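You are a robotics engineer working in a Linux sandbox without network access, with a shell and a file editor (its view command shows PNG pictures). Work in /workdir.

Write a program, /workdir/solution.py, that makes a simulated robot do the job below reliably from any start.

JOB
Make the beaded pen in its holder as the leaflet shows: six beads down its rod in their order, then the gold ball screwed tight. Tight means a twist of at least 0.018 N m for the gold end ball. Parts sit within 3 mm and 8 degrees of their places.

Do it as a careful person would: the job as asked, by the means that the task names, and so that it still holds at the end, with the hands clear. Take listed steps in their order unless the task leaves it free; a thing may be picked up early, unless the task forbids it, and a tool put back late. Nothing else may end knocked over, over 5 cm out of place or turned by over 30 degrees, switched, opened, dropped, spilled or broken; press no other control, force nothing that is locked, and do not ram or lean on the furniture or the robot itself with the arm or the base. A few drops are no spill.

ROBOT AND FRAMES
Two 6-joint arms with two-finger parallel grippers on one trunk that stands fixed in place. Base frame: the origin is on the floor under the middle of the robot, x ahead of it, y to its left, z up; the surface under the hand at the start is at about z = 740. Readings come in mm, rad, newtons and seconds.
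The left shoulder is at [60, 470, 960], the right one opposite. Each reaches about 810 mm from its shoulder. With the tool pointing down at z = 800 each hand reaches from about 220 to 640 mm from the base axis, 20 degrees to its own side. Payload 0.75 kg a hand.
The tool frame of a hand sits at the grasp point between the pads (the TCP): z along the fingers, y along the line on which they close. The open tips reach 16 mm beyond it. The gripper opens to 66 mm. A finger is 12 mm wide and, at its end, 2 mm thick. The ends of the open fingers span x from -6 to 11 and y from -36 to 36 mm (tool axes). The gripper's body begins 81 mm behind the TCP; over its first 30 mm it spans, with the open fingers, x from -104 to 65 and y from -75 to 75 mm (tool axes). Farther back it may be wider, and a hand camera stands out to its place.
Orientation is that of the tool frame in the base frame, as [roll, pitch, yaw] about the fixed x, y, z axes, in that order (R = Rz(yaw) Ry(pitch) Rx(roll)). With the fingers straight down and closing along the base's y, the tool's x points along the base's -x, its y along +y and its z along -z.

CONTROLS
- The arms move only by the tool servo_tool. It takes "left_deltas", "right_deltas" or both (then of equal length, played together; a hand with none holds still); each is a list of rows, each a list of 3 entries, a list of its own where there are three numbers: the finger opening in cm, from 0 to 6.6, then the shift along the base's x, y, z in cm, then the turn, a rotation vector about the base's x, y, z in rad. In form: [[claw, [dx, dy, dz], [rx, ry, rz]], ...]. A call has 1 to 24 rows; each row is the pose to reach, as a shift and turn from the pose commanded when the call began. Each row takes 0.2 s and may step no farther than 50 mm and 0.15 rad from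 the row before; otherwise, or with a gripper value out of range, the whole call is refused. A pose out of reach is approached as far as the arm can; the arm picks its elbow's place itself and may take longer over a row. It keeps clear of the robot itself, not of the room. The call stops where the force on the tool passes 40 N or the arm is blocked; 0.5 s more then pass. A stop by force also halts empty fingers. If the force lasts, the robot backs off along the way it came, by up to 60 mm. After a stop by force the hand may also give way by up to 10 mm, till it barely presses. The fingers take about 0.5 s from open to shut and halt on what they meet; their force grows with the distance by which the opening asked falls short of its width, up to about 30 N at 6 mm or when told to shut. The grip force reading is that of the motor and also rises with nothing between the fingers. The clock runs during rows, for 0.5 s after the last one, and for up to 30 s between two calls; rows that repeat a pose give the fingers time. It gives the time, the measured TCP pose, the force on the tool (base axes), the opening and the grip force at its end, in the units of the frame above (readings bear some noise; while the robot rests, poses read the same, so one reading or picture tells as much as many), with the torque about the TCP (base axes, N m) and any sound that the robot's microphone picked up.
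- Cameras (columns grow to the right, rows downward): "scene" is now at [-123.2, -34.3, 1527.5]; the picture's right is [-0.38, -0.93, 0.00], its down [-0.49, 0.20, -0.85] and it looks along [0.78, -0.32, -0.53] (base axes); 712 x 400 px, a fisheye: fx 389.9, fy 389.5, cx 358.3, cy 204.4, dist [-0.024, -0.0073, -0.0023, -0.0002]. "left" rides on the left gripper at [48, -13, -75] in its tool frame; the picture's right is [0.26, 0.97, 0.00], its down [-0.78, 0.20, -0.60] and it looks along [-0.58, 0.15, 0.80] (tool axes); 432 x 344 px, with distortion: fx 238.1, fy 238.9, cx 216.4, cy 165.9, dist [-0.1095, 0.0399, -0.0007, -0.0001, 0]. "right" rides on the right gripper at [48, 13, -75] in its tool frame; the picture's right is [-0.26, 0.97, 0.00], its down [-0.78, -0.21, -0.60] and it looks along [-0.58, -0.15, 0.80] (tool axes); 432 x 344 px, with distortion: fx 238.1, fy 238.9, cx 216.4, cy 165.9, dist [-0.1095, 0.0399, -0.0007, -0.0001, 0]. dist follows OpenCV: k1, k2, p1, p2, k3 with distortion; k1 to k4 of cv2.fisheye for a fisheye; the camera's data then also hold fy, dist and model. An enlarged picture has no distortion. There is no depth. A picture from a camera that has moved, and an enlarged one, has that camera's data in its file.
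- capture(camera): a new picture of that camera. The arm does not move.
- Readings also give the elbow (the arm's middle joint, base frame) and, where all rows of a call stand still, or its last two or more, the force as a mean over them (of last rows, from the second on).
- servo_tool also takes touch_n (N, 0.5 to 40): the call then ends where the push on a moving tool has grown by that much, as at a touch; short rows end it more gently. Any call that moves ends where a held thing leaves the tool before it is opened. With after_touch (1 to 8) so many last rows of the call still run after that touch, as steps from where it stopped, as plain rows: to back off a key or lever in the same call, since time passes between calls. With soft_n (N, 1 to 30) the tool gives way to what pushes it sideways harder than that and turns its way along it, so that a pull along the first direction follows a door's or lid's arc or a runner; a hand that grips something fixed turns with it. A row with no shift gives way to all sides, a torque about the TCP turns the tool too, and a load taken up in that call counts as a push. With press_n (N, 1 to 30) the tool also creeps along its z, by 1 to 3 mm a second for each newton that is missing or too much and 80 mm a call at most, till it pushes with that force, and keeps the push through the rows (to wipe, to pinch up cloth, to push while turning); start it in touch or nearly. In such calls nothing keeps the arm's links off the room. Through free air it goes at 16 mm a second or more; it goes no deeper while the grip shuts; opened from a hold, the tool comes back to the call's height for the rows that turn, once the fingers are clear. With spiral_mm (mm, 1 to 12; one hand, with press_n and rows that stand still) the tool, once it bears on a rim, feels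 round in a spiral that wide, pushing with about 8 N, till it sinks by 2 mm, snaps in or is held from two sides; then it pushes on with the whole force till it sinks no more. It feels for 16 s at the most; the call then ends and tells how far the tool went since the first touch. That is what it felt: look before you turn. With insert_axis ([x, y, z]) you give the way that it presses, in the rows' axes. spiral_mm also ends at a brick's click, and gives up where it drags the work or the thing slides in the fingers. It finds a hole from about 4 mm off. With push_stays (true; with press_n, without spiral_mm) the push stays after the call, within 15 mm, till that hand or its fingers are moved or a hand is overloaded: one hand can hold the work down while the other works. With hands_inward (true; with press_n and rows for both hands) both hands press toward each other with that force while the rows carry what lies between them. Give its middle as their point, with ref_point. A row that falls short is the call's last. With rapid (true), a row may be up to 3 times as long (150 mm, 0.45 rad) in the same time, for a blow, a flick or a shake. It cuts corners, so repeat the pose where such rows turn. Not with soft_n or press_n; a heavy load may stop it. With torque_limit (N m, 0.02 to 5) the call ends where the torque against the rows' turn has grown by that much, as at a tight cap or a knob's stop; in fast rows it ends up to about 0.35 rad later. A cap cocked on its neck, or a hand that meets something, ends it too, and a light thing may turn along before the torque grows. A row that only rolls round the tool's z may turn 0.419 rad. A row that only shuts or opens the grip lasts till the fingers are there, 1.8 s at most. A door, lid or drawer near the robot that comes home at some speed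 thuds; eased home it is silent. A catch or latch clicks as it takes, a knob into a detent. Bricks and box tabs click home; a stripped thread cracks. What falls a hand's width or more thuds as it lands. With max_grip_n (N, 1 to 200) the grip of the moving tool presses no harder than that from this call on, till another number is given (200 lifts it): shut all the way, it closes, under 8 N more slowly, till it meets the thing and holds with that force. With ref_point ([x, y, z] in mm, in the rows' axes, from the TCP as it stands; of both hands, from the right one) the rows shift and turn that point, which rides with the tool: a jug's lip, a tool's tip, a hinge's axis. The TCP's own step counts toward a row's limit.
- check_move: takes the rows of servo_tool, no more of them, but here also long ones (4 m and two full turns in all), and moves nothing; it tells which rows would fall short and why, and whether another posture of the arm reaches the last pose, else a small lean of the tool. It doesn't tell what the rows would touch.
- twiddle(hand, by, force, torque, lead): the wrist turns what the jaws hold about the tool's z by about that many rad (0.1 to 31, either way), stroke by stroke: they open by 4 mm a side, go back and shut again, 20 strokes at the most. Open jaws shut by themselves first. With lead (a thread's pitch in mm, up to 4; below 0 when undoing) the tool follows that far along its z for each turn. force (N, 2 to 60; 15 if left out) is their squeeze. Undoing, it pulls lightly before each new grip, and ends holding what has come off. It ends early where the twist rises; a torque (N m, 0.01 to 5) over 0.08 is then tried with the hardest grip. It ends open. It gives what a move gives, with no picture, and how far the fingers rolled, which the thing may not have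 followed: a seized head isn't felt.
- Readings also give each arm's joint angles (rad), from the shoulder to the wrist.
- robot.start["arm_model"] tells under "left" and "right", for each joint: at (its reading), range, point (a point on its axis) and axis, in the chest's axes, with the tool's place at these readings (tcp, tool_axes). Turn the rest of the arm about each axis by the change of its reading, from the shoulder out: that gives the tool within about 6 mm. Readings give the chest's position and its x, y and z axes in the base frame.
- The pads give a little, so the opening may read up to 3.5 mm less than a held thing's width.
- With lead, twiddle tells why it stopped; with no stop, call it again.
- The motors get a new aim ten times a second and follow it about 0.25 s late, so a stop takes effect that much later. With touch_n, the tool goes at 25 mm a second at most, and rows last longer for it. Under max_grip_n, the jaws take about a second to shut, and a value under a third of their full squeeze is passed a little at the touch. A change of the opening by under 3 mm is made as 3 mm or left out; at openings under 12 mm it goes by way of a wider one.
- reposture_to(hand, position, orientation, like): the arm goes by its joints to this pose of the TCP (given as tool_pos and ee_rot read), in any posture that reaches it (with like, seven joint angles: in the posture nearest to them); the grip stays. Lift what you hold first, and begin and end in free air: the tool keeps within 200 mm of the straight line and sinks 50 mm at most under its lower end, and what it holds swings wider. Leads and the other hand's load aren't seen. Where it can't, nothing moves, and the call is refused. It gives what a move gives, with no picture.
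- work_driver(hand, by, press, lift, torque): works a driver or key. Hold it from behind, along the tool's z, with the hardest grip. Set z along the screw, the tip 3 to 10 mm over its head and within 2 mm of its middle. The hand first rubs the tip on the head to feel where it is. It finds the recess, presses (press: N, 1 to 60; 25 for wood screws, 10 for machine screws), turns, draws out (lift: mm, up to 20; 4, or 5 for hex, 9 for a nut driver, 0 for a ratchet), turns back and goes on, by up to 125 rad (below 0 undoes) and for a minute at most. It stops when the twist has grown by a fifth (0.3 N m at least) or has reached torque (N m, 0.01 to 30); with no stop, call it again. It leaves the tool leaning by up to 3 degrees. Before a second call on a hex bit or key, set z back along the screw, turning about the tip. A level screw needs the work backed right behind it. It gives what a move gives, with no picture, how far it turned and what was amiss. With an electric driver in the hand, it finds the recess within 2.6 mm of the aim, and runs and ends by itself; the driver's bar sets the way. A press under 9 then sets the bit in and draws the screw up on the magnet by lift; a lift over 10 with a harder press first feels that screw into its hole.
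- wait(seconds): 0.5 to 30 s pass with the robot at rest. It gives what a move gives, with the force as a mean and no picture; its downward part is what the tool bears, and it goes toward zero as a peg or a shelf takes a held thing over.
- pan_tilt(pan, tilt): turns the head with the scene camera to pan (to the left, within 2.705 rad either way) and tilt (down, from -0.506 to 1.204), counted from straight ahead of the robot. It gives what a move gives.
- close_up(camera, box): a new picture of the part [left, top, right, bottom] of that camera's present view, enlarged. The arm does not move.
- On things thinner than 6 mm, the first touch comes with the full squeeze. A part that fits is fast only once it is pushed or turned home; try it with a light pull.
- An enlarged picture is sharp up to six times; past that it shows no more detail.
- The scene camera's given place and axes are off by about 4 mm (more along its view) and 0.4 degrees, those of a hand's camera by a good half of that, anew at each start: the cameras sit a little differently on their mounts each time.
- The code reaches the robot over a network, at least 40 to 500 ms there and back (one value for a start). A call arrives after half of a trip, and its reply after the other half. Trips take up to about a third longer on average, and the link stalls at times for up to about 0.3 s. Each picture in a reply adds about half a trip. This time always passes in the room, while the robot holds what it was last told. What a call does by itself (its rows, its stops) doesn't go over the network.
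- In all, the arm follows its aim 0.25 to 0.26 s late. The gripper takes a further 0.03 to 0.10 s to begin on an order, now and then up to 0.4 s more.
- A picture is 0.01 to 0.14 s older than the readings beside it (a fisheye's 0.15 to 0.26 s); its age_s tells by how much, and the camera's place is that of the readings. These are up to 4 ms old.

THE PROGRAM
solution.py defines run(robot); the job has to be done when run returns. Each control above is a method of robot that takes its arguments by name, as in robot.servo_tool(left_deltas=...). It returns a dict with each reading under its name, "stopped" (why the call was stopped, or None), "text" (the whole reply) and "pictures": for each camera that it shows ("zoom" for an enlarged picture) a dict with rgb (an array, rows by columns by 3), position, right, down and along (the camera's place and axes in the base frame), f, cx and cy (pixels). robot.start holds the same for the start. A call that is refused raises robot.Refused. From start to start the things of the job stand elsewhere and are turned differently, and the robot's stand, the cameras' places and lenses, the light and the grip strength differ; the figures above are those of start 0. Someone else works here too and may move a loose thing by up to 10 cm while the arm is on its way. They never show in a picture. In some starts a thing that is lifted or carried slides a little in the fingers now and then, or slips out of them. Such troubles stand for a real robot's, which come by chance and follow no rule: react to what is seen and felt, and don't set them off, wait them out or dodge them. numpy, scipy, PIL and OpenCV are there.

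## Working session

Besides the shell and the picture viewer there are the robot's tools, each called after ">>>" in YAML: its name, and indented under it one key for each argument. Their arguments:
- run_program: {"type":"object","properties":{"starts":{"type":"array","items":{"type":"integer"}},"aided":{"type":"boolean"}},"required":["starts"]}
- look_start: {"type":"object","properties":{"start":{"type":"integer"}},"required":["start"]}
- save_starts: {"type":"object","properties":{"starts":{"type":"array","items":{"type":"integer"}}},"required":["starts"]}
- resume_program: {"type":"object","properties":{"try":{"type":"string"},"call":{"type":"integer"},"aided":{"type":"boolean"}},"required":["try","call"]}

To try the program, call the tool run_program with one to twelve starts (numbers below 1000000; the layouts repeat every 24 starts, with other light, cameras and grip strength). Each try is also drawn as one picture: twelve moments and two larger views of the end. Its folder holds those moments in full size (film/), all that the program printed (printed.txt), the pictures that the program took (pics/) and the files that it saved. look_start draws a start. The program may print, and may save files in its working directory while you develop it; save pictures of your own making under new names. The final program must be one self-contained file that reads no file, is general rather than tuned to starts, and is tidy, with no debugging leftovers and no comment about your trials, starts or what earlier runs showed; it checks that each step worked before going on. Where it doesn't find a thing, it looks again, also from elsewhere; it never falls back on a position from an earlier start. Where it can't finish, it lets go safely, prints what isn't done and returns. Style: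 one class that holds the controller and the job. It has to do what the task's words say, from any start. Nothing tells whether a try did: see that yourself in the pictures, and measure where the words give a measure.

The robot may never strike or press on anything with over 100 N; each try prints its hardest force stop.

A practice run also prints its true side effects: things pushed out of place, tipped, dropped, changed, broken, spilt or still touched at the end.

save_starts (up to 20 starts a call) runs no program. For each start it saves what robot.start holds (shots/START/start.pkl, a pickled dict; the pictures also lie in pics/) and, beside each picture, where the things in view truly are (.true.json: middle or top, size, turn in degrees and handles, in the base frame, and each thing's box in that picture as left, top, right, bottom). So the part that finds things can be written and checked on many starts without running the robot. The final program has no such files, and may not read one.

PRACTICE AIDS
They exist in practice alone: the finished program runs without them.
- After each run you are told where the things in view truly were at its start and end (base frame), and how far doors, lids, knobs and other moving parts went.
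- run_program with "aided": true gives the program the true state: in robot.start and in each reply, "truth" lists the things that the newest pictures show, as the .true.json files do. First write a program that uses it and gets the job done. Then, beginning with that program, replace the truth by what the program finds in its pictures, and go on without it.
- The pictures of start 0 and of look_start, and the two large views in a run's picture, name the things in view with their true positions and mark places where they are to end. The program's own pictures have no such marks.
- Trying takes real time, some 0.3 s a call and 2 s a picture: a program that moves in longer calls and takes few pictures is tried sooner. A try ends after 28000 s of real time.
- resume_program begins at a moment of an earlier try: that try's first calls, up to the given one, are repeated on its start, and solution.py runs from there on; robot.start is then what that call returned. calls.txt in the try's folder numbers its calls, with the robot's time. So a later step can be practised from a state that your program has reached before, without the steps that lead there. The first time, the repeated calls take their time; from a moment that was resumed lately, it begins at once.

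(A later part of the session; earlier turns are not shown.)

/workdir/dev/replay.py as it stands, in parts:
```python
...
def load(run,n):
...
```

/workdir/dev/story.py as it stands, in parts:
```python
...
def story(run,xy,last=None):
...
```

```bash
cd /workdir; cmp solution.py dev/job_058.py && echo same; wc -l solution.py; ls; cat dev/story.py; ls -d */ | head -30; ls -d runs/* 2>/dev/null | tail -5; ls -d tries/* 2>/dev/null | tail -30
```

```text
same
1387 solution.py
dev
pics
runs
shots
solution.py
start0
"""the scene camera's views of the stack in an unlogged run, in order"""
import sys,glob,json; sys.path.insert(0,'/workdir/dev')
from rp import *
def story(run,xy,last=None):
    ims=[]; c=np.array([*xy,868.])
    for f in sorted(glob.glob(f'/workdir/runs/{run}/pics/*_zoom.json')):
        n=f.split('/')[-1][:-5]; j=json.load(open(f))
        if j['position'][2]<1400 or j['f']<1500: continue
        p=raw(run,n); u=project(p,c); s=p['f']/np.linalg.norm(c-p['position'])
        im=cv2.getRectSubPix(p['rgb'][:,:,::-1].copy(),(int(50*s),int(115*s)),tuple(map(float,u)))
        im=cv2.resize(im,(110,253),interpolation=cv2.INTER_AREA); cv2.putText(im,run[-3:]+':'+n[:3],(3,14),0,0.45,(0,255,255),1); ims.append(im)
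    return ims
dev/
pics/
runs/
shots/
start0/
runs/059_start283
runs/059_start284
runs/059_start285
runs/059_start286
runs/059_start287
```

```bash
cd /workdir; cat solution.py | head -420
```

```text
"""Threads six beads on the rod of a pen that stands in its holder, and screws the gold end ball on.

Lengths are in mm and angles in rad. The scene camera gives a rough map of the table. Whatever needs
precision is measured by the working hand's own camera, relative to that hand's fingers.
"""
from itertools import combinations, product
from types import SimpleNamespace as Record

import cv2
import numpy as np
from scipy.ndimage import gaussian_filter1d, maximum_filter1d
from scipy.spatial.transform import Rotation

UP = np.array([0.0, 0.0, 1.0])

# The arms. Joints: waist, shoulder, elbow, forearm roll, wrist pitch, wrist roll.
SIDE = {"left": -1, "right": 1}
SHOULDER = {"left": np.array([60.0, 470.0, 960.0]), "right": np.array([60.0, -470.0, 960.0])}
UPPER_ARM, FOREARM, HAND, ELBOW_KINK = 305.85, 300.0, 199.7, 0.196
JOINT_LOW = np.array([-2.9, -1.2, 0.53, -2.6, 0.25, -2.95])
JOINT_HIGH = np.array([2.9, 1.19, 2.6, 2.6, 2.1, 2.95])
JOINT_SAG = np.array([0, 0.021, 0.011, 0, 0.002, 0])  # how far gravity draws a joint beyond its aim
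SAG_SPREAD = np.array([0.008, 0.016, 0.022, 0.015, 0.015, 0.03])  # beyond this it isn't sag: the hand has met something
JOINT_DRAG = np.array([0.004, 0.013, 0.006, 0.003, 0.003, 0.008])  # how far friction keeps it short of its aim
PARKED = np.array([0.15, -0.05, 1.45, 0.0, 1.3, 0.0])
GRIP_POINT = np.array([3.5, 0.0, 11.0])  # where a part's middle belongs, in the tool frame
SPIN_POINT = np.array([1.0, 0.0, 11.0])  # the same for screwing: near the roll's axis, the tips clear of the beads
CAMERA_POINT = {"left": np.array([48, -12.7, -75]), "right": np.array([48, 12.7, -75])}
LEAST_TILT, MOST_TILT = -0.63, 0.74  # beyond these the hand's body or its camera would meet the table
HOVER = 55
SHORT_AIM = 1.2  # a hand slides outward as a bead bears on the rod's end, so it aims this far short of it
CIRCLE = np.array([(np.cos(a), np.sin(a)) for a in np.arange(90) * np.pi / 45])
CAMERA_AXES = ("right", "down", "along")

# The work.
TABLE, BOARD_TOP, PEDESTAL_TOP, PEG_TOP, HOLDER_TOP, COLLAR_TOP, ROD_TOP = 740, 752, 758, 764, 796, 817, 913
BOARD_SIZE, PLATE_SIZE = (104, 160), (62, 100)
PEGS = np.array([(28, 27), (28, -27), (-28, 54), (-28, 0), (-28, -54)], float)
ROD_RADIUS, MOUTH_RADIUS = 1.35, 3.1
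STUB, SEATED, SCREWED = 14.5, 20.5, 16.5  # above the last bead's middle: the rod's end, the loose and the tight ball
TURNING_GRIP = 10  # N; fingers that slip round the ball with this grip twist it by some 0.05 N m
TILES = np.array([(480, 260, 745), (480, -180, 745)], float)  # middles of the two views that cover the table
WOOD = Record(tint=(0.425, 0.338), shade=(0.7, 1.8))
STEEL = Record(tint=(0.342, 0.333), shade=(0.55, 0.95))
HOLDER = Record(tint=(0.433, 0.317), shade=(0.2, 0.62))


def solid(profile, tint, shade=(0.1, 2.0), sides=32):
    """A turned part, from the (radius, height) corners of its profile, its chromaticity and its range of brightness."""
    angles = np.arange(sides) * 2 * np.pi / sides
    vertices = np.array([(r * np.cos(a), r * np.sin(a), z) for r, z in profile for a in angles])
    size = np.mean([max(r * np.cos(a) + z * np.sin(a) for r, z in profile) for a in np.linspace(0, np.pi / 2, 10)])
    radius, half = np.max(profile, 0)
    return Record(vertices=vertices, radius=radius, half=half, size=size, sides=sides, tint=tint, shade=shade)


def mirrored(*corners):
    return [(r, side * z) for r, z in corners for side in (-1, 1)]


ROUND = mirrored(*[(np.sqrt(9.5**2 - z**2), z) for z in (0.9, 2.7, 4.4, 5.9, 7.3, 8.5)])
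FLAT = mirrored((9.45, 3), (6.85, 5))
FACETED = mirrored((10.5, 4.5), (6.45, 7.5))
RIBBED = mirrored((12.05, 2.4), (11.1, 5.5), (9.05, 8.5), (6.6, 10.5))
LAST_BEAD, BALL = "purple round bead", "gold end ball"
PARTS = {  # in the leaflet's order
    "white round bead": solid(ROUND, (0.335, 0.330), shade=(0.5, 3.0)),
    "teal faceted bead": solid(FACETED, (0.150, 0.421), sides=8),
    "black flat bead": solid(FLAT, (0.339, 0.327), shade=(0.0, 0.5)),
    "pink ribbed bead": solid(RIBBED, (0.439, 0.238)),
    "yellow flat bead": solid(FLAT, (0.486, 0.406)),
    LAST_BEAD: solid(ROUND, (0.324, 0.215)),
    BALL: solid([(4.4, -8), (7.95, -4.55), (7.95, 3.45), (6.05, 6.9), (3.5, 8)], (0.445, 0.361), shade=(0.15, 3.0)),
}
SPARES = {
    "blue faceted bead": solid(FACETED, (0.205, 0.282), sides=8),
    "red round bead": solid(ROUND, (0.572, 0.206)),
    "green ribbed bead": solid(RIBBED, (0.272, 0.469)),
}


# ---------------------------------------------------------------- geometry

def unit(v):
    return np.asarray(v, float) / np.linalg.norm(v, axis=-1, keepdims=True)


def across(v, axis):
    """The share of v that is square to the axis."""
    return v - axis * (v @ axis)


def angle(a, b):
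    return np.arccos(np.clip(a @ b, -1, 1))


def bearing(v):
    return np.arctan2(v[1], v[0])


def turn(axis, by):
    c, s = np.cos(by), np.sin(by)
    return np.array({"x": [[1, 0, 0], [0, c, -s], [0, s, c]], "y": [[c, 0, s], [0, 1, 0], [-s, 0, c]],
                     "z": [[c, -s, 0], [s, c, 0], [0, 0, 1]]}[axis], float)


def rotvec(R):
    return Rotation.from_matrix(R).as_rotvec()


def frame(axis, sideways=(0.3, 0.9, 0.1)):
    """Axes with z along the axis and y as near to sideways as can be."""
    y = unit(across(np.asarray(sideways, float), axis))
    return np.c_[np.cross(y, axis), y, axis]


def swing(a, b):
    """The shortest turn that takes direction a to direction b."""
    return Rotation.from_rotvec(np.cross(a, b) / np.sinc(angle(a, b) / np.pi)).as_matrix()


def leaning(heading, tilt):
    """Tool axes with the fingers leaning toward the heading. A tilt above 0 has the camera on the low side."""
    return turn("z", heading) @ turn("y", -tilt) @ np.diag([-1.0, 1.0, -1.0])


def forward(hand, q):
    """The tool's place and axes, and the elbow's place."""
    s = SIDE[hand]
    waist = turn("z", s * q[0])
    fore = waist @ turn("y", q[1] + q[2] - np.pi / 2)
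    elbow = SHOULDER[hand] + waist @ turn("y", q[1] + ELBOW_KINK) @ UP * UPPER_ARM
    R = fore @ turn("x", s * q[3]) @ turn("y", q[4]) @ turn("x", s * q[5]) @ turn("y", np.pi / 2)
    return elbow + FOREARM * fore[:, 0] + HAND * R[:, 2], R, elbow


def inverse(hand, p, R, slack=0.0):
    """Joint angles for a tool pose, or None where it lies beyond the arm's easy range widened by slack."""
    wrist = p - HAND * R[:, 2] - SHOULDER[hand]
    span = np.linalg.norm(wrist)
    if not 150 < span < UPPER_ARM + FOREARM:
        return None
    bend = np.pi - np.arccos((UPPER_ARM**2 + FOREARM**2 - span**2) / (2 * UPPER_ARM * FOREARM))
    lift = np.arccos(wrist[2] / span) - np.arccos((UPPER_ARM**2 + span**2 - FOREARM**2) / (2 * UPPER_ARM * span))
    M = (turn("z", bearing(wrist)) @ turn("y", lift + bend - np.pi / 2)).T @ R
    twist, flex = np.arctan2(M[1, 2], -M[2, 2]), np.arccos(np.clip(M[0, 2], -1, 1))
    N = (turn("x", twist) @ turn("y", flex)).T @ M
    s = SIDE[hand]
    q = np.array([s * bearing(wrist), lift - ELBOW_KINK, bend + ELBOW_KINK, s * twist, flex,
                  s * np.arctan2(N[1, 0], -N[2, 0])])
    room = slack * np.array([0.1, 0.03, 0.2, 0.3, 0.12, 0.08])
    return q if np.all(q > JOINT_LOW - room) and np.all(q < JOINT_HIGH + room) else None


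def levelled(hand, q, height):
    """Joint angles that have the tool at that height above or below its place at q, drawn in where it must be."""
    p, R, _ = forward(hand, q)
    wrist = p + (height - p[2]) * UP - HAND * R[:, 2] - SHOULDER[hand]
    wrist[:2] *= min(1, np.sqrt(596**2 - wrist[2] ** 2) / np.linalg.norm(wrist[:2]))
    there = inverse(hand, SHOULDER[hand] + wrist + HAND * R[:, 2], R, slack=99)
    return np.clip(np.unwrap([q, there], axis=0)[1], JOINT_LOW, JOINT_HIGH)


def raised(hand, q, height):
    return q if forward(hand, q)[0][2] >= height else levelled(hand, q, height)


def finger_corners(side, opening, length):
    """Corners of the wedge that ends a finger, in the tool frame."""
    corners = []
    for back in (0, length):
        for x, z in ((8.99 + 0.2 * back, 15.7 - back), (-0.85 - 0.349 * back, min(15.25, 15.7 - back))):
            corners += [(x, side * (opening / 2 + y), z) for y in (0.098 * back - 0.12, 0.443 * back + 1.59)]
    return np.array(corners)


def finger_spheres(opening):
    """Spheres (x, y, z, radius) that fill the fingers, in the tool frame."""
    spheres = []
    for back in (1, 5, 10, 17, 26, 38, 52, 66):
        r = min(1 + 0.23 * back, 13)
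        spread = max(6 + 0.28 * back - r, 0)
        spheres += [(3.5 + i * spread, side * (opening / 2 + r), 16 - back, r) for i in (-1, 0, 1) for side in (-1, 1)]
    return np.array(spheres)


def body_spheres(hand):
    """Spheres that fill the gripper's body, its cameras and the wrist, in the tool frame."""
    spheres = [(3 + x, y, -93, 17) for x in (-7, 7) for y in range(-60, 61, 20)]
    spheres += [(48, 13 * SIDE[hand], -75, 15), (30, 10 * SIDE[hand], -85, 9), (-45, 0, -125, 18)]
    spheres += [(x, y, z, 20) for x, z in ((-72, -120), (-96, -108)) for y in (-7, 7)]
    return np.array(spheres + [(0, 0, z, 34) for z in (-122, -148, -174, -200)], float)


def placed(spheres, p, R):
    return np.c_[p + spheres[:, :3] @ R.T, spheres[:, 3]]


def limb_spheres(hand, q):
    """Spheres that fill the forearm and the hand without its fingers, in the base frame."""
    p, R, elbow = forward(hand, q)
    return np.vstack([placed(body_spheres(hand), p, R), np.linspace([*(p - HAND * R[:, 2]), 30], [*elbow, 30], 10)])


def block(middle, top, size=(0, 0), yaw=0.0, radius=0.0):
    """An obstacle: an upright prism over a rectangle that is widened by a radius."""
    return middle[0], middle[1], size[0] / 2, size[1] / 2, yaw, radius, top


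def gap(spheres, blocks):
    """The least distance between any sphere and any obstacle."""
    x, y, half_x, half_y, yaw, radius, top = np.asarray(blocks, float).T
    dx, dy = spheres[:, :1] - x, spheres[:, 1:2] - y
    a = np.abs(dx * np.cos(yaw) + dy * np.sin(yaw)) - half_x
    b = np.abs(dy * np.cos(yaw) - dx * np.sin(yaw)) - half_y
    beside = np.hypot(np.maximum(a, 0), np.maximum(b, 0)) + np.minimum(np.maximum(a, b), 0) - radius
    above = spheres[:, 2:3] - top
    apart = np.hypot(np.maximum(beside, 0), np.maximum(above, 0)) + np.minimum(np.maximum(beside, above), 0)
    return float((apart - spheres[:, 3:]).min())


def pegs(board):
    return board.middle[:2] + PEGS @ turn("z", board.yaw)[:2, :2].T


def resting_place(spot, boards):
    """Where a part that is seen along a line of sight has its middle: on a peg, on a board or on the table."""
    on_peg, on_board, on_table = (at_height(spot.origin, spot.sight, floor + spot.part.half)
                                  for floor in (PEDESTAL_TOP, BOARD_TOP, TABLE))
    for board in boards:
        if np.linalg.norm(pegs(board) - on_peg[:2], axis=1).min() < 9:
            return on_peg
        if np.all(np.abs((on_board - board.middle) @ turn("z", board.yaw))[:2] < np.array(BOARD_SIZE) / 2 - 2):
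            return on_board
    return on_table


def common_shift(items, mapped):
    """The level shift that takes one camera's places for the parts to those of the map."""
    shifts = [across(mapped[name].place - item.place, UP) for name, item in items.items() if name in mapped]
    return np.median([shift for shift in shifts if np.linalg.norm(shift) < 35] or [np.zeros(3)], axis=0)


def stack_height(names):
    return sum(2 * PARTS[name].half for name in names)


def pointing_back(part, axis):
    """A part's axis in the tool frame. Of a bead, whose ends are alike, it is the end that points to the wrist."""
    return axis if part is PARTS[BALL] or axis[2] < 0 else -axis


# ---------------------------------------------------------------- pictures

def camera_axes(pic):
    return np.transpose([pic[key] for key in CAMERA_AXES])


def mounted(pic, mount, p, R):
    """The picture with the pose of a camera that has this mount on a tool at p and R."""
    return dict(pic, position=p + R @ mount[0], **dict(zip(CAMERA_AXES, (R @ mount[1]).T)))


def project(pic, points):
    d = np.asarray(points, float) - pic["position"]
    x = np.stack([d @ pic["right"], d @ pic["down"]], -1) / np.maximum(d @ pic["along"], 1.0)[..., None]
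    r = np.linalg.norm(x, axis=-1, keepdims=True) + 1e-12
    if pic.get("model") == "fisheye":
        t = np.arctan(r)
        x = x * t / r * (1 + sum(k * t ** (2 * i + 2) for i, k in enumerate(pic["dist"])))
    elif "dist" in pic:
        x = x * (1 + pic["dist"][0] * r**2 + pic["dist"][1] * r**4)
    return x * [pic["f"], pic.get("fy", pic["f"])] + [pic["cx"], pic["cy"]]


def ray(pic, u):
    u = np.asarray(u, float)
    x, y = u[..., :1] - pic["cx"], u[..., 1:] - pic["cy"]
    return unit(pic["f"] * pic["along"] + x * pic["right"] + y * pic["down"])


def at_height(origin, direction, z):
    return origin + direction * (z - origin[2]) / direction[..., 2:]


def sample(image, u, border=cv2.BORDER_REPLICATE):
    u = np.asarray(u, np.float32)
    values = cv2.remap(image, u.reshape(-1, u.shape[-2], 2), None, cv2.INTER_LINEAR, borderMode=border)
    return values.reshape(u.shape[:-1] + image.shape[2:])


def develop(pic, whites, covers=()):
    """Adds "tone", the colours relative to the grey table, and "clear", which is 0 on the covering bodies.

    whites collects the table's colour over that camera's pictures. Pale wood may pass for it, so a cool one is used.
    """
    rgb = cv2.GaussianBlur(pic["rgb"].astype(np.float32), (0, 0), 0.7) + 2
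    clear = np.ones(rgb.shape[:2], np.float32)
    for corners in covers:
        cv2.fillConvexPoly(clear, cv2.convexHull(np.round(project(pic, corners)).astype(np.int32)), 0)
    some = rgb[::4, ::4][clear[::4, ::4] > 0]
    grey = some[(np.ptp(some, axis=1) < 0.13 * some.sum(1)) & (some.sum(1) > 210)]
    if len(grey) > 100 or not whites:
        whites.append(np.median(grey if len(grey) > 100 else some, 0))
    tints = sorted((colour / colour.sum() for colour in whites), key=lambda tint: tint[0] - tint[2])
    white = tints[len(tints) // 4] * whites[-1].sum()
    return dict(pic, tone=rgb / white, clear=cv2.erode(clear, np.ones((7, 7))))


def facing(pic, centre, scale, span, up=None):
    """The picture as a camera aimed straight at the centre would show it, with scale pixels to the mm."""
    along = unit(centre - pic["position"])
    down = unit(across(pic["down"] if up is None else -up, along))
    half = int(scale * span)
    view = dict(position=pic["position"], right=np.cross(down, along), down=down, along=along, cx=half, cy=half,
                f=scale * np.linalg.norm(centre - pic["position"]))
    u = project(pic, pic["position"] + 100 * ray(view, pixels(view)))
    smooth = cv2.GaussianBlur(pic["tone"], (0, 0), max(0.5 * pic["f"] / view["f"], 0.3))
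    return dict(view, tone=sample(smooth, u), clear=sample(pic["clear"], u, cv2.BORDER_CONSTANT))


def likeness(tone, colour):
    """From 0 to 1, how well each pixel has the colour; paler or deeper tints of it count too."""
    shade = tone.mean(-1)
    off = tone[..., :2] / (3 * shade[..., None]) - colour.tint
    hue = np.array(colour.tint) - 1 / 3
    if np.linalg.norm(hue) > 0.05:
        deeper = off @ unit(hue)
        off = off - (deeper * np.where(deeper > 0, 0.75, 0.45))[..., None] * unit(hue)
    lit = np.clip((shade - colour.shade[0]) / 0.1 + 1, 0, 1) * np.clip((colour.shade[1] - shade) / 0.1, 0, 1)
    return (np.exp(-0.5 * (off**2).sum(-1) / 0.025**2) * lit).astype(np.float32)


def grain(view, faint):
    """Edge directions as the cosine and sine of their doubled angle, faded where an edge is faint."""
    root = np.sqrt(view["tone"])
    root -= 0.9 * cv2.GaussianBlur(root, (0, 0), 3)
    gx, gy = cv2.Sobel(root, cv2.CV_32F, 1, 0) / 8, cv2.Sobel(root, cv2.CV_32F, 0, 1) / 8
    xx, yy, xy = (gx * gx).sum(2), (gy * gy).sum(2), (gx * gy).sum(2)
    weight = view["clear"] / (xx + yy + faint**2)
    return (xx - yy) * weight, 2 * xy * weight


def stencil(points, values):
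    """A filter kernel that holds the values at the points."""
    k = int(np.abs(points).max()) + 4
    kernel = np.zeros((2 * k + 1, 2 * k + 1, values.shape[1]), np.float32)
    x, y = np.round(points + k).astype(int).T
    np.add.at(kernel, (y, x), values)
    return cv2.GaussianBlur(kernel, (0, 0), 0.9)


def match(field, points, normals, weights):
    """For each place in the picture, how well its edges run along an outline laid there."""
    nx, ny = normals.T
    kernel = stencil(points, (weights * np.array([nx * nx - ny * ny, 2 * nx * ny])).T)
    return sum(cv2.filter2D(field[i], -1, kernel[..., i]) for i in (0, 1))


def pixels(view):
    return np.dstack(np.meshgrid(*[np.arange(2 * view["cx"] + 1)] * 2))


def within(view, radius):
    return np.linalg.norm(pixels(view) - view["cx"], axis=2) <= radius


def outline(pic, corners, count):
    """Evenly spaced points on the silhouette of a convex body, and their outward normals in the picture."""
    u = project(pic, corners)
    hull = cv2.convexHull(u.astype(np.float32), returnPoints=False)[:, 0]
    hull = np.append(hull, hull[0])
    step = np.diff(u[hull], axis=0) + 1e-9
    run = np.concatenate([[0], np.cumsum(np.linalg.norm(step, axis=1))])
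    marks = (np.arange(count) + 0.5) / count * run[-1]
    k = np.searchsorted(run, marks) - 1
    t = ((marks - run[k]) / np.diff(run)[k])[:, None]
    return corners[hull[k]] * (1 - t) + corners[hull[k + 1]] * t, unit(step[k])[:, ::-1] * [1, -1]


def edges(pic, u, normals, reach, colour=None):
    """Offsets in pixels and merits of the three best colour steps along each normal, with the colour on its inside."""
    s = np.arange(-reach - 14, reach + 14, 0.5)
    beside = np.linspace(-2.4, 2.4, 5)[:, None, None] * (normals[:, ::-1] * [1, -1])[:, None, None]
    tone = sample(pic["tone"], u[:, None, None] + s[:, None] * normals[:, None, None] + beside).mean(1)
    fine, coarse = (gaussian_filter1d(2 * np.sqrt(tone), width, axis=1, order=1) for width in (1.6, 6))
    step = np.maximum(((fine - 0.8 * coarse) * fine).sum(2), 0) / (np.linalg.norm(fine, axis=2) + 1e-9)
    peak = (step >= np.roll(step, 1, 1)) & (step > np.roll(step, -1, 1)) & (np.abs(s) <= reach)
    merit = peak * step**2 / (step**2 + 0.009**2)
    if colour:
        like = likeness(tone, colour)
        merit *= 0.82 + 0.18 * (np.roll(like, 16, 1) - np.roll(like, -6, 1))
    i, k = np.arange(len(u))[:, None], np.clip(np.argsort(-merit, 1)[:, :3], 1, len(s) - 2)
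    a, b, c = step[i, k - 1], step[i, k], step[i, k + 1]
    return s[k] + 0.25 * (a - c) / np.minimum(a - 2 * b + c, -1e-9) * peak[i, k], merit[i, k]


def visible(pic, u):
    return sample(pic["clear"], u, cv2.BORDER_CONSTANT) > 0.99


def leverage(pic, points, normals, pivot):
    """Pixels by which each outline point moves along its normal, per mm of shift and per rad of turn."""
    d = points - pic["position"]
    depth = (d @ pic["along"])[:, None]
    n = normals[:, :1] * pic["right"] + normals[:, 1:] * pic["down"]
    per_mm = (n - (n * d).sum(1, keepdims=True) / depth * pic["along"]) * pic["f"] / depth
    return np.c_[per_mm, np.cross(points - pivot, per_mm)]


def consensus(J, offsets, merits, width, stiffness, rest, draws=1):
    """The x, drawn toward rest, for which most rows of J x come within width of one of their offsets.

    It is sought from x = 0 and from random draws of the offsets. Also gives the merit that each row attains.
    """
    weights = merits * (np.random.default_rng(0).random((draws, *merits.shape)) < 0.15)
    weights[0] = merits * np.exp(-0.5 * (offsets / (3 * width)) ** 2)
    for ease in (2.5, 1.6, 1.2, 1, 1):
        A = (J.T * weights.sum(2)[:, None]) @ J + np.diag(stiffness)
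        x = np.linalg.solve(A, ((weights * offsets).sum(2) @ J + stiffness * rest)[..., None])[..., 0]
```

```bash
cd /workdir; ls runs/059_start281 runs/059_start281/film; cat runs/059_start281/printed.txt | head -60; echo; grep -n -i "left the tool\|held" runs/059_start281/calls.txt | head; wc -l runs/059_start281/calls.txt; tail -60 runs/059_start281/calls.txt | cut -c1-220
```

```text
runs/059_start281:
calls.txt
film
film.png
pics
printed.txt
solution.py

runs/059_start281/film:
00_0s.png
01_34s.png
02_72s.png
03_106s.png
04_153s.png
05_215s.png
06_267s.png
07_372s.png
08_518s.png
09_640s.png
10_748s.png
11_835s.png
Setback: the left arm stopped short: stopped in row 4 (left hand): the held thing left the tool; the commanded pose is now the measured one
The pen is finished.

664 runs/059_start281/calls.txt
605 761.0 s servo_tool
606 762.5 s servo_tool
607 763.6 s servo_tool
608 765.1 s servo_tool
609 765.4 s close_up
610 765.8 s close_up
611 767.5 s servo_tool
612 769.0 s servo_tool
613 770.1 s servo_tool
614 771.7 s servo_tool
615 772.0 s close_up
616 772.3 s close_up
617 773.7 s servo_tool
618 773.9 s close_up
619 775.7 s servo_tool
620 777.3 s servo_tool
621 778.4 s servo_tool
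622 780.0 s servo_tool
623 780.3 s close_up
624 780.7 s close_up
625 782.4 s servo_tool
626 784.0 s servo_tool
627 785.0 s servo_tool
628 786.5 s servo_tool
629 786.8 s close_up
630 787.2 s close_up
631 789.1 s servo_tool
632 790.6 s servo_tool
633 791.7 s servo_tool
634 793.3 s servo_tool
635 793.5 s close_up
636 793.9 s close_up
637 795.5 s servo_tool
638 796.6 s servo_tool
639 796.9 s close_up
640 798.9 s servo_tool
641 801.5 s servo_tool
642 802.4 s servo_tool
643 803.5 s servo_tool
644 806.5 s servo_tool
645 807.6 s servo_tool
646 808.5 s reposture_to
647 808.8 s close_up
648 809.1 s close_up
649 813.8 s close_up
650 817.2 s servo_tool
651 818.3 s servo_tool
652 818.5 s close_up
653 821.9 s servo_tool
654 822.1 s close_up
655 823.6 s servo_tool
656 823.9 s close_up
657 825.8 s servo_tool
658 827.0 s servo_tool
659 828.1 s servo_tool
660 829.7 s servo_tool
661 829.9 s close_up
662 830.3 s close_up
663 833.5 s servo_tool
664 834.6 s servo_tool
```

```bash
cd /workdir; for s in 264 265 266 267 268 269 270 271 272 273 274 275 276 277 278 279 280 281 282 283 284 285 286 287; do d=$(ls -d runs/05[89]_start$s); echo "== $d"; cat $d/printed.txt | cut -c1-200; done
```

```text
== runs/058_start264
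Setback: the purple round bead isn't where it seemed to be
The pen is finished.
== runs/058_start265
Setback: the left arm stopped short: stopped in row 4 (left hand): the held thing left the tool; the commanded pose is now the measured one
The pen is finished.
== runs/058_start266
Setback: the purple round bead isn't where it seemed to be
The pen is finished.
== runs/058_start267
Setback: the left arm stopped short: stopped in row 4 (left hand): the held thing left the tool; the commanded pose is now the measured one
Setback: the left arm stopped short: stopped in row 1 (left hand): the held thing left the tool; the commanded pose is now the measured one
Setback: the left arm stopped short: stopped in row 4 (left hand): the held thing left the tool; the commanded pose is now the measured one
The pen is finished.
== runs/058_start268
Setback: the last bead doesn't show on the rod
The pen is finished.
== runs/058_start269
The pen is finished.
== runs/058_start270
The pen is finished.
== runs/058_start271
Setback: the pink ribbed bead isn't where it seemed to be
The pen is finished.
== runs/058_start272
Setback: the white round bead isn't where it seemed to be
The pen is finished.
== runs/058_start273
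The pen is finished.
== runs/058_start274
The pen is finished.
== runs/058_start275
Setback: the part is no longer where it was seen
Setback: the part is no longer where it was seen
The pen is finished.
== runs/059_start276
The pen is finished.
== runs/059_start277
Setback: the last bead doesn't show on the rod
The pen is finished.
== runs/059_start278
Setback: the gold end ball isn't where it seemed to be
The pen is finished.
== runs/059_start279
Setback: the white round bead isn't where it seemed to be
The pen is finished.
== runs/059_start280
The pen is finished.
== runs/059_start281
Setback: the left arm stopped short: stopped in row 4 (left hand): the held thing left the tool; the commanded pose is now the measured one
The pen is finished.
== runs/059_start282
Setback: the white round bead isn't where it seemed to be
The pen is finished.
== runs/059_start283
The pen is finished.
== runs/059_start284
Setback: the teal faceted bead isn't where it seemed to be
The pen is finished.
== runs/059_start285
The pen is finished.
== runs/059_start286
Setback: the part was jammed on a peg
The pen is finished.
== runs/059_start287
The pen is finished.
```

```bash
cd /workdir; cat > /tmp/s281.py <<'E'
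import sys; sys.path.insert(0,'/workdir/dev')
from story import *
import numpy as np, cv2, glob, json
run='059_start281'
# pen position: where the narrow scene zooms aim
pts=[]
for f in sorted(glob.glob(f'/workdir/runs/{run}/pics/*_zoom.json')):
    j=json.load(open(f))
    if j['position'][2]<1400 or j['f']<1500: continue
    o=np.array(j['position']); 
    a=np.array(j['along']); r=np.array(j['right']); d=np.array(j['down'])
    im=cv2.imread(f[:-5]+'.png'); h,w=im.shape[:2]
    v=a*j['f']+(w/2-j['cx'])*r+(h/2-j['cy'])*d
    p=o+v*(868-o[2])/v[2]; pts.append(p[:2])
xy=np.median(pts,0); print(xy,len(pts))
ims=story(run,xy); print(len(ims))
n=12
while len(ims)%n: ims.append(np.zeros_like(ims[0]))
cv2.imwrite('/tmp/m8.png',np.vstack([np.hstack(ims[i:i+n]) for i in range(0,len(ims),n)]))
E
python3 /tmp/s281.py; grep -n reposture runs/059_start281/calls.txt
```

```text
[481.46  63.09] 8
8
1:1 1.7 s reposture_to
7:7 7.7 s reposture_to
646:646 808.5 s reposture_to
```

View /workdir/runs/059_start281/film.png

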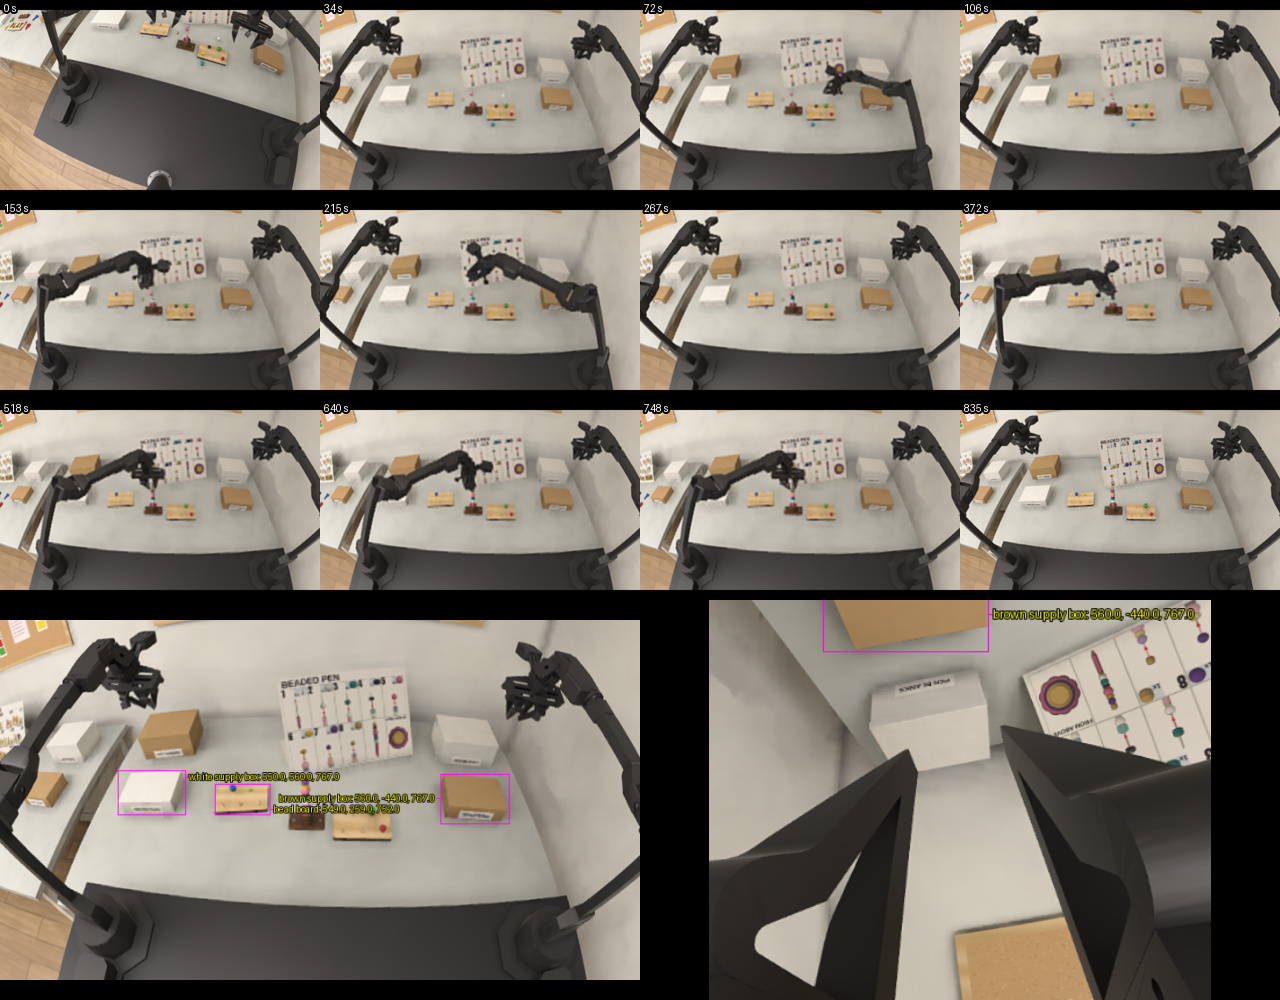

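View /tmp/m8.png

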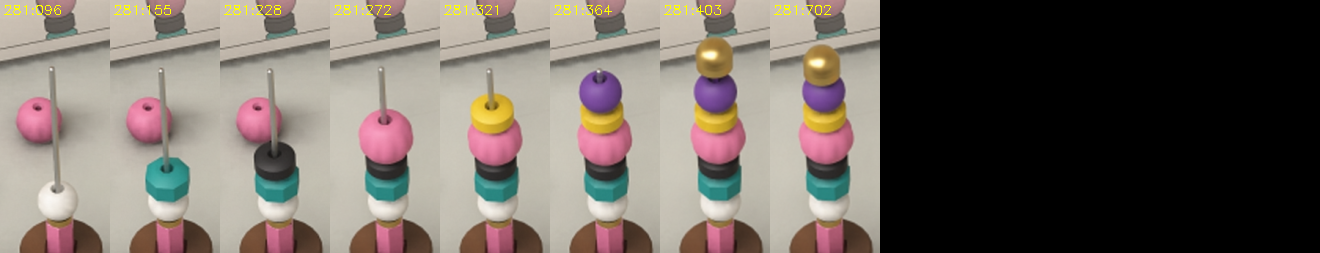

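```bash
cd /workdir; grep -n "def tighten" -A62 solution.py; grep -n "def run" -B3 -A6 solution.py | tail -40
```

```text
1304:    def tighten(self):
1305-        """Turns the ball stroke by stroke, till the fingers only slip round it.
1306-
1307-        The hand stands as upright as its reach allows; the more it leans, the shorter its strokes must be.
1308-        """
1309-        ball, plans = PARTS[BALL], list(product(np.arange(0.21, 0.8, 0.02), SIDE))
1310-        tilt, hand = max(plans, key=lambda plan: min(self.over_rod(plan[1], -turn("y", plan[0])[:, 2])[1], 0.78))
1311-        self.use(hand)
1312-        tip, self.arm.skew = self.rod(hand)
1313-        R = leaning(bearing(tip - SHOULDER[hand]), tilt)
1314-        seen = self.hover(ball, tip + 4 * UP, UP, R, 26)
1315-        if seen is None:
1316-            raise RuntimeError("the ball isn't on the rod")
1317-        start, half = 0, min(0.25 / np.sin(tilt), 0.65)
1318-        for _ in range(round(45 / half)):
1319-            seen = self.close_in(ball, seen, SPIN_POINT, R @ turn("z", start))
1320-            self.stroke(half - start, 2 * half)
1321-            start, seen = -half, self.follow(ball, seen, 5)
1322-            bead = self.find_stub(seen.centre - 3 * UP, 6) - STUB * UP
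1323-            self.heights.append(np.linalg.norm(seen.centre - bead))
1324-            if self.is_tight(2 * half):
1325-                return
1326-        raise RuntimeError("the ball doesn't come tight")
1327-
1328-    def fit(self, name):
1329-        self.put_on(name)
1330-        if name == BALL:
1331-            self.tighten()
1332-
1333-    # The job
1334-
1335-    def persist(self, step, *args):
1336-        """Runs a step; after each failure the hand is emptied and taken away, and the step is tried again."""
1337-        for tries_left in range(7, -1, -1):
1338-            try:
1339-                return step(*args)
1340-            except self.troubles as trouble:
1341-                print("Setback:", trouble)
1342-                self.clear_hand()
1343-                if not tries_left:
1344-                    raise RuntimeError(trouble) from None
1345-
1346-    def clear_hand(self):
1347-        """Sets down whatever the hand still holds and parks it."""
1348-        arm = self.arm
1349-        for _ in range(4):
1350-            try:
1351-                if self.holds() and np.linalg.norm(self.where(GRIP_POINT) - self.rod(arm.hand)[0]) < 45:
1352-                    self.withdraw()
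1353-                if self.holds():
1354-                    self.set_down()
1355-                elif arm.opening < 20:
1356-                    self.let_go()
1357-                return self.park()
1358-            except self.troubles as trouble:
1359-                print("Setback:", trouble)
1360-                self.blocks.append(block(self.pose()[0], TABLE + 20, radius=20))
1361-        raise RuntimeError(f"the {arm.hand} hand can't be cleared")
1362-
1363-    def prepare(self):
1364-        for self.arm in self.arms.values():
1365-            self.park()
1366-            self.calibrate()
1383-            print(f"Not done ({trouble}). Still to be fitted:", ", ".join(list(PARTS)[len(self.done):]))
1384-
1385-
1386:def run(robot):
1387-    PenMaker(robot).make()
```

```bash
cd /workdir; ls runs/059_start281/pics/*.png | tail -22 | xargs -n1 basename | tr '\n' ' '; echo; cat > /tmp/s281b.py <<'E'
import glob,json,cv2,numpy as np
fs=sorted(glob.glob('/workdir/runs/059_start281/pics/*.png'))[-24:]
ims=[]
for f in fs:
    im=cv2.resize(cv2.imread(f),(213,170),interpolation=cv2.INTER_AREA)
    cv2.putText(im,f.split('/')[-1][:-4],(3,14),0,0.45,(0,255,255),1); ims.append(im)
cv2.imwrite('/tmp/m9.png',np.vstack([np.hstack(ims[i:i+6]) for i in range(0,24,6)]))
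E
python3 /tmp/s281b.py; sed -n 1366,1387p solution.py; grep -n "def park" -A28 solution.py; grep -n "def is_tight" -A16 solution.py
```

```text
654_zoom.png 656_zoom.png 661_zoom.png 662_zoom.png 667_zoom.png 668_zoom.png 670_zoom.png 675_zoom.png 676_zoom.png 681_zoom.png 682_zoom.png 688_zoom.png 689_zoom.png 692_zoom.png 700_zoom.png 701_zoom.png 702_zoom.png 705_zoom.png 707_zoom.png 709_zoom.png 715_zoom.png 716_zoom.png 
            self.calibrate()
            self.arm.parked = True
        self.find_pen()
        self.survey()
        for hand in SIDE:
            self.use(hand)
            self.persist(self.learn_rod)

    def make(self):
        try:
            self.prepare()
            for name in PARTS:
                self.persist(self.fit, name)
                self.done.append(name)
            self.park()
            print("The pen is finished.")
        except self.troubles as trouble:
            print(f"Not done ({trouble}). Still to be fitted:", ", ".join(list(PARTS)[len(self.done):]))


def run(robot):
    PenMaker(robot).make()
846:    def park(self):
847-        """Takes the arm out of the scene camera's view, and makes sure that its aim is known."""
848-        arm = self.arm
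849-        if not arm.parked and self.blocks:
850-            self.travel(PARKED)
851-        if not arm.synced:
852-            p, R, _ = forward(arm.hand, PARKED)
853-            self.reading = self.robot.reposture_to(hand=arm.hand, position=p.tolist(),
854-                                                   orientation=Rotation.from_matrix(R).as_euler("xyz").tolist(),
855-                                                   like=np.insert(PARKED, 2, 0).tolist())
856-            arm.aim, arm.sag, arm.drag, arm.synced = PARKED, JOINT_SAG, JOINT_DRAG, True
857-        arm.parked, arm.skew = True, np.eye(3)
858-
859-    def use(self, hand):
860-        if hand != self.arm.hand:
861-            self.park()
862-            self.arm = self.arms[hand]
863-
864-    # Looking
865-
866-    def zoom(self, camera, view, centre, radius):
867-        height, width = view["rgb"].shape[:2]
868-        half = min(radius * view["f"] / np.linalg.norm(centre - view["position"]), height / 2)
869-        u = np.clip(project(view, centre), half, [width - half, height - half])
870-        return self.robot.close_up(camera=camera, box=np.r_[u - half, u + half].tolist())["pictures"]["zoom"]
871-
872-    def overlook(self, centre, radius):
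873-        pic = self.zoom("scene", self.views["scene"], np.asarray(centre, float), radius)
874-        return develop(pic, self.whites["scene"])
1298:    def is_tight(self, stroke):
1299-        """Whether the ball is down on the last bead, and some 10 rad of strokes haven't got it any lower."""
1300-        recent = 5 + round(10 / stroke)
1301-        earlier, lately = np.median(self.heights[-recent:][:5]), np.median(self.heights[-5:])
1302-        return len(self.heights) >= recent and earlier - 0.2 < lately < SCREWED + 1.5
1303-
1304-    def tighten(self):
1305-        """Turns the ball stroke by stroke, till the fingers only slip round it.
1306-
1307-        The hand stands as upright as its reach allows; the more it leans, the shorter its strokes must be.
1308-        """
1309-        ball, plans = PARTS[BALL], list(product(np.arange(0.21, 0.8, 0.02), SIDE))
1310-        tilt, hand = max(plans, key=lambda plan: min(self.over_rod(plan[1], -turn("y", plan[0])[:, 2])[1], 0.78))
1311-        self.use(hand)
1312-        tip, self.arm.skew = self.rod(hand)
1313-        R = leaning(bearing(tip - SHOULDER[hand]), tilt)
1314-        seen = self.hover(ball, tip + 4 * UP, UP, R, 26)
```

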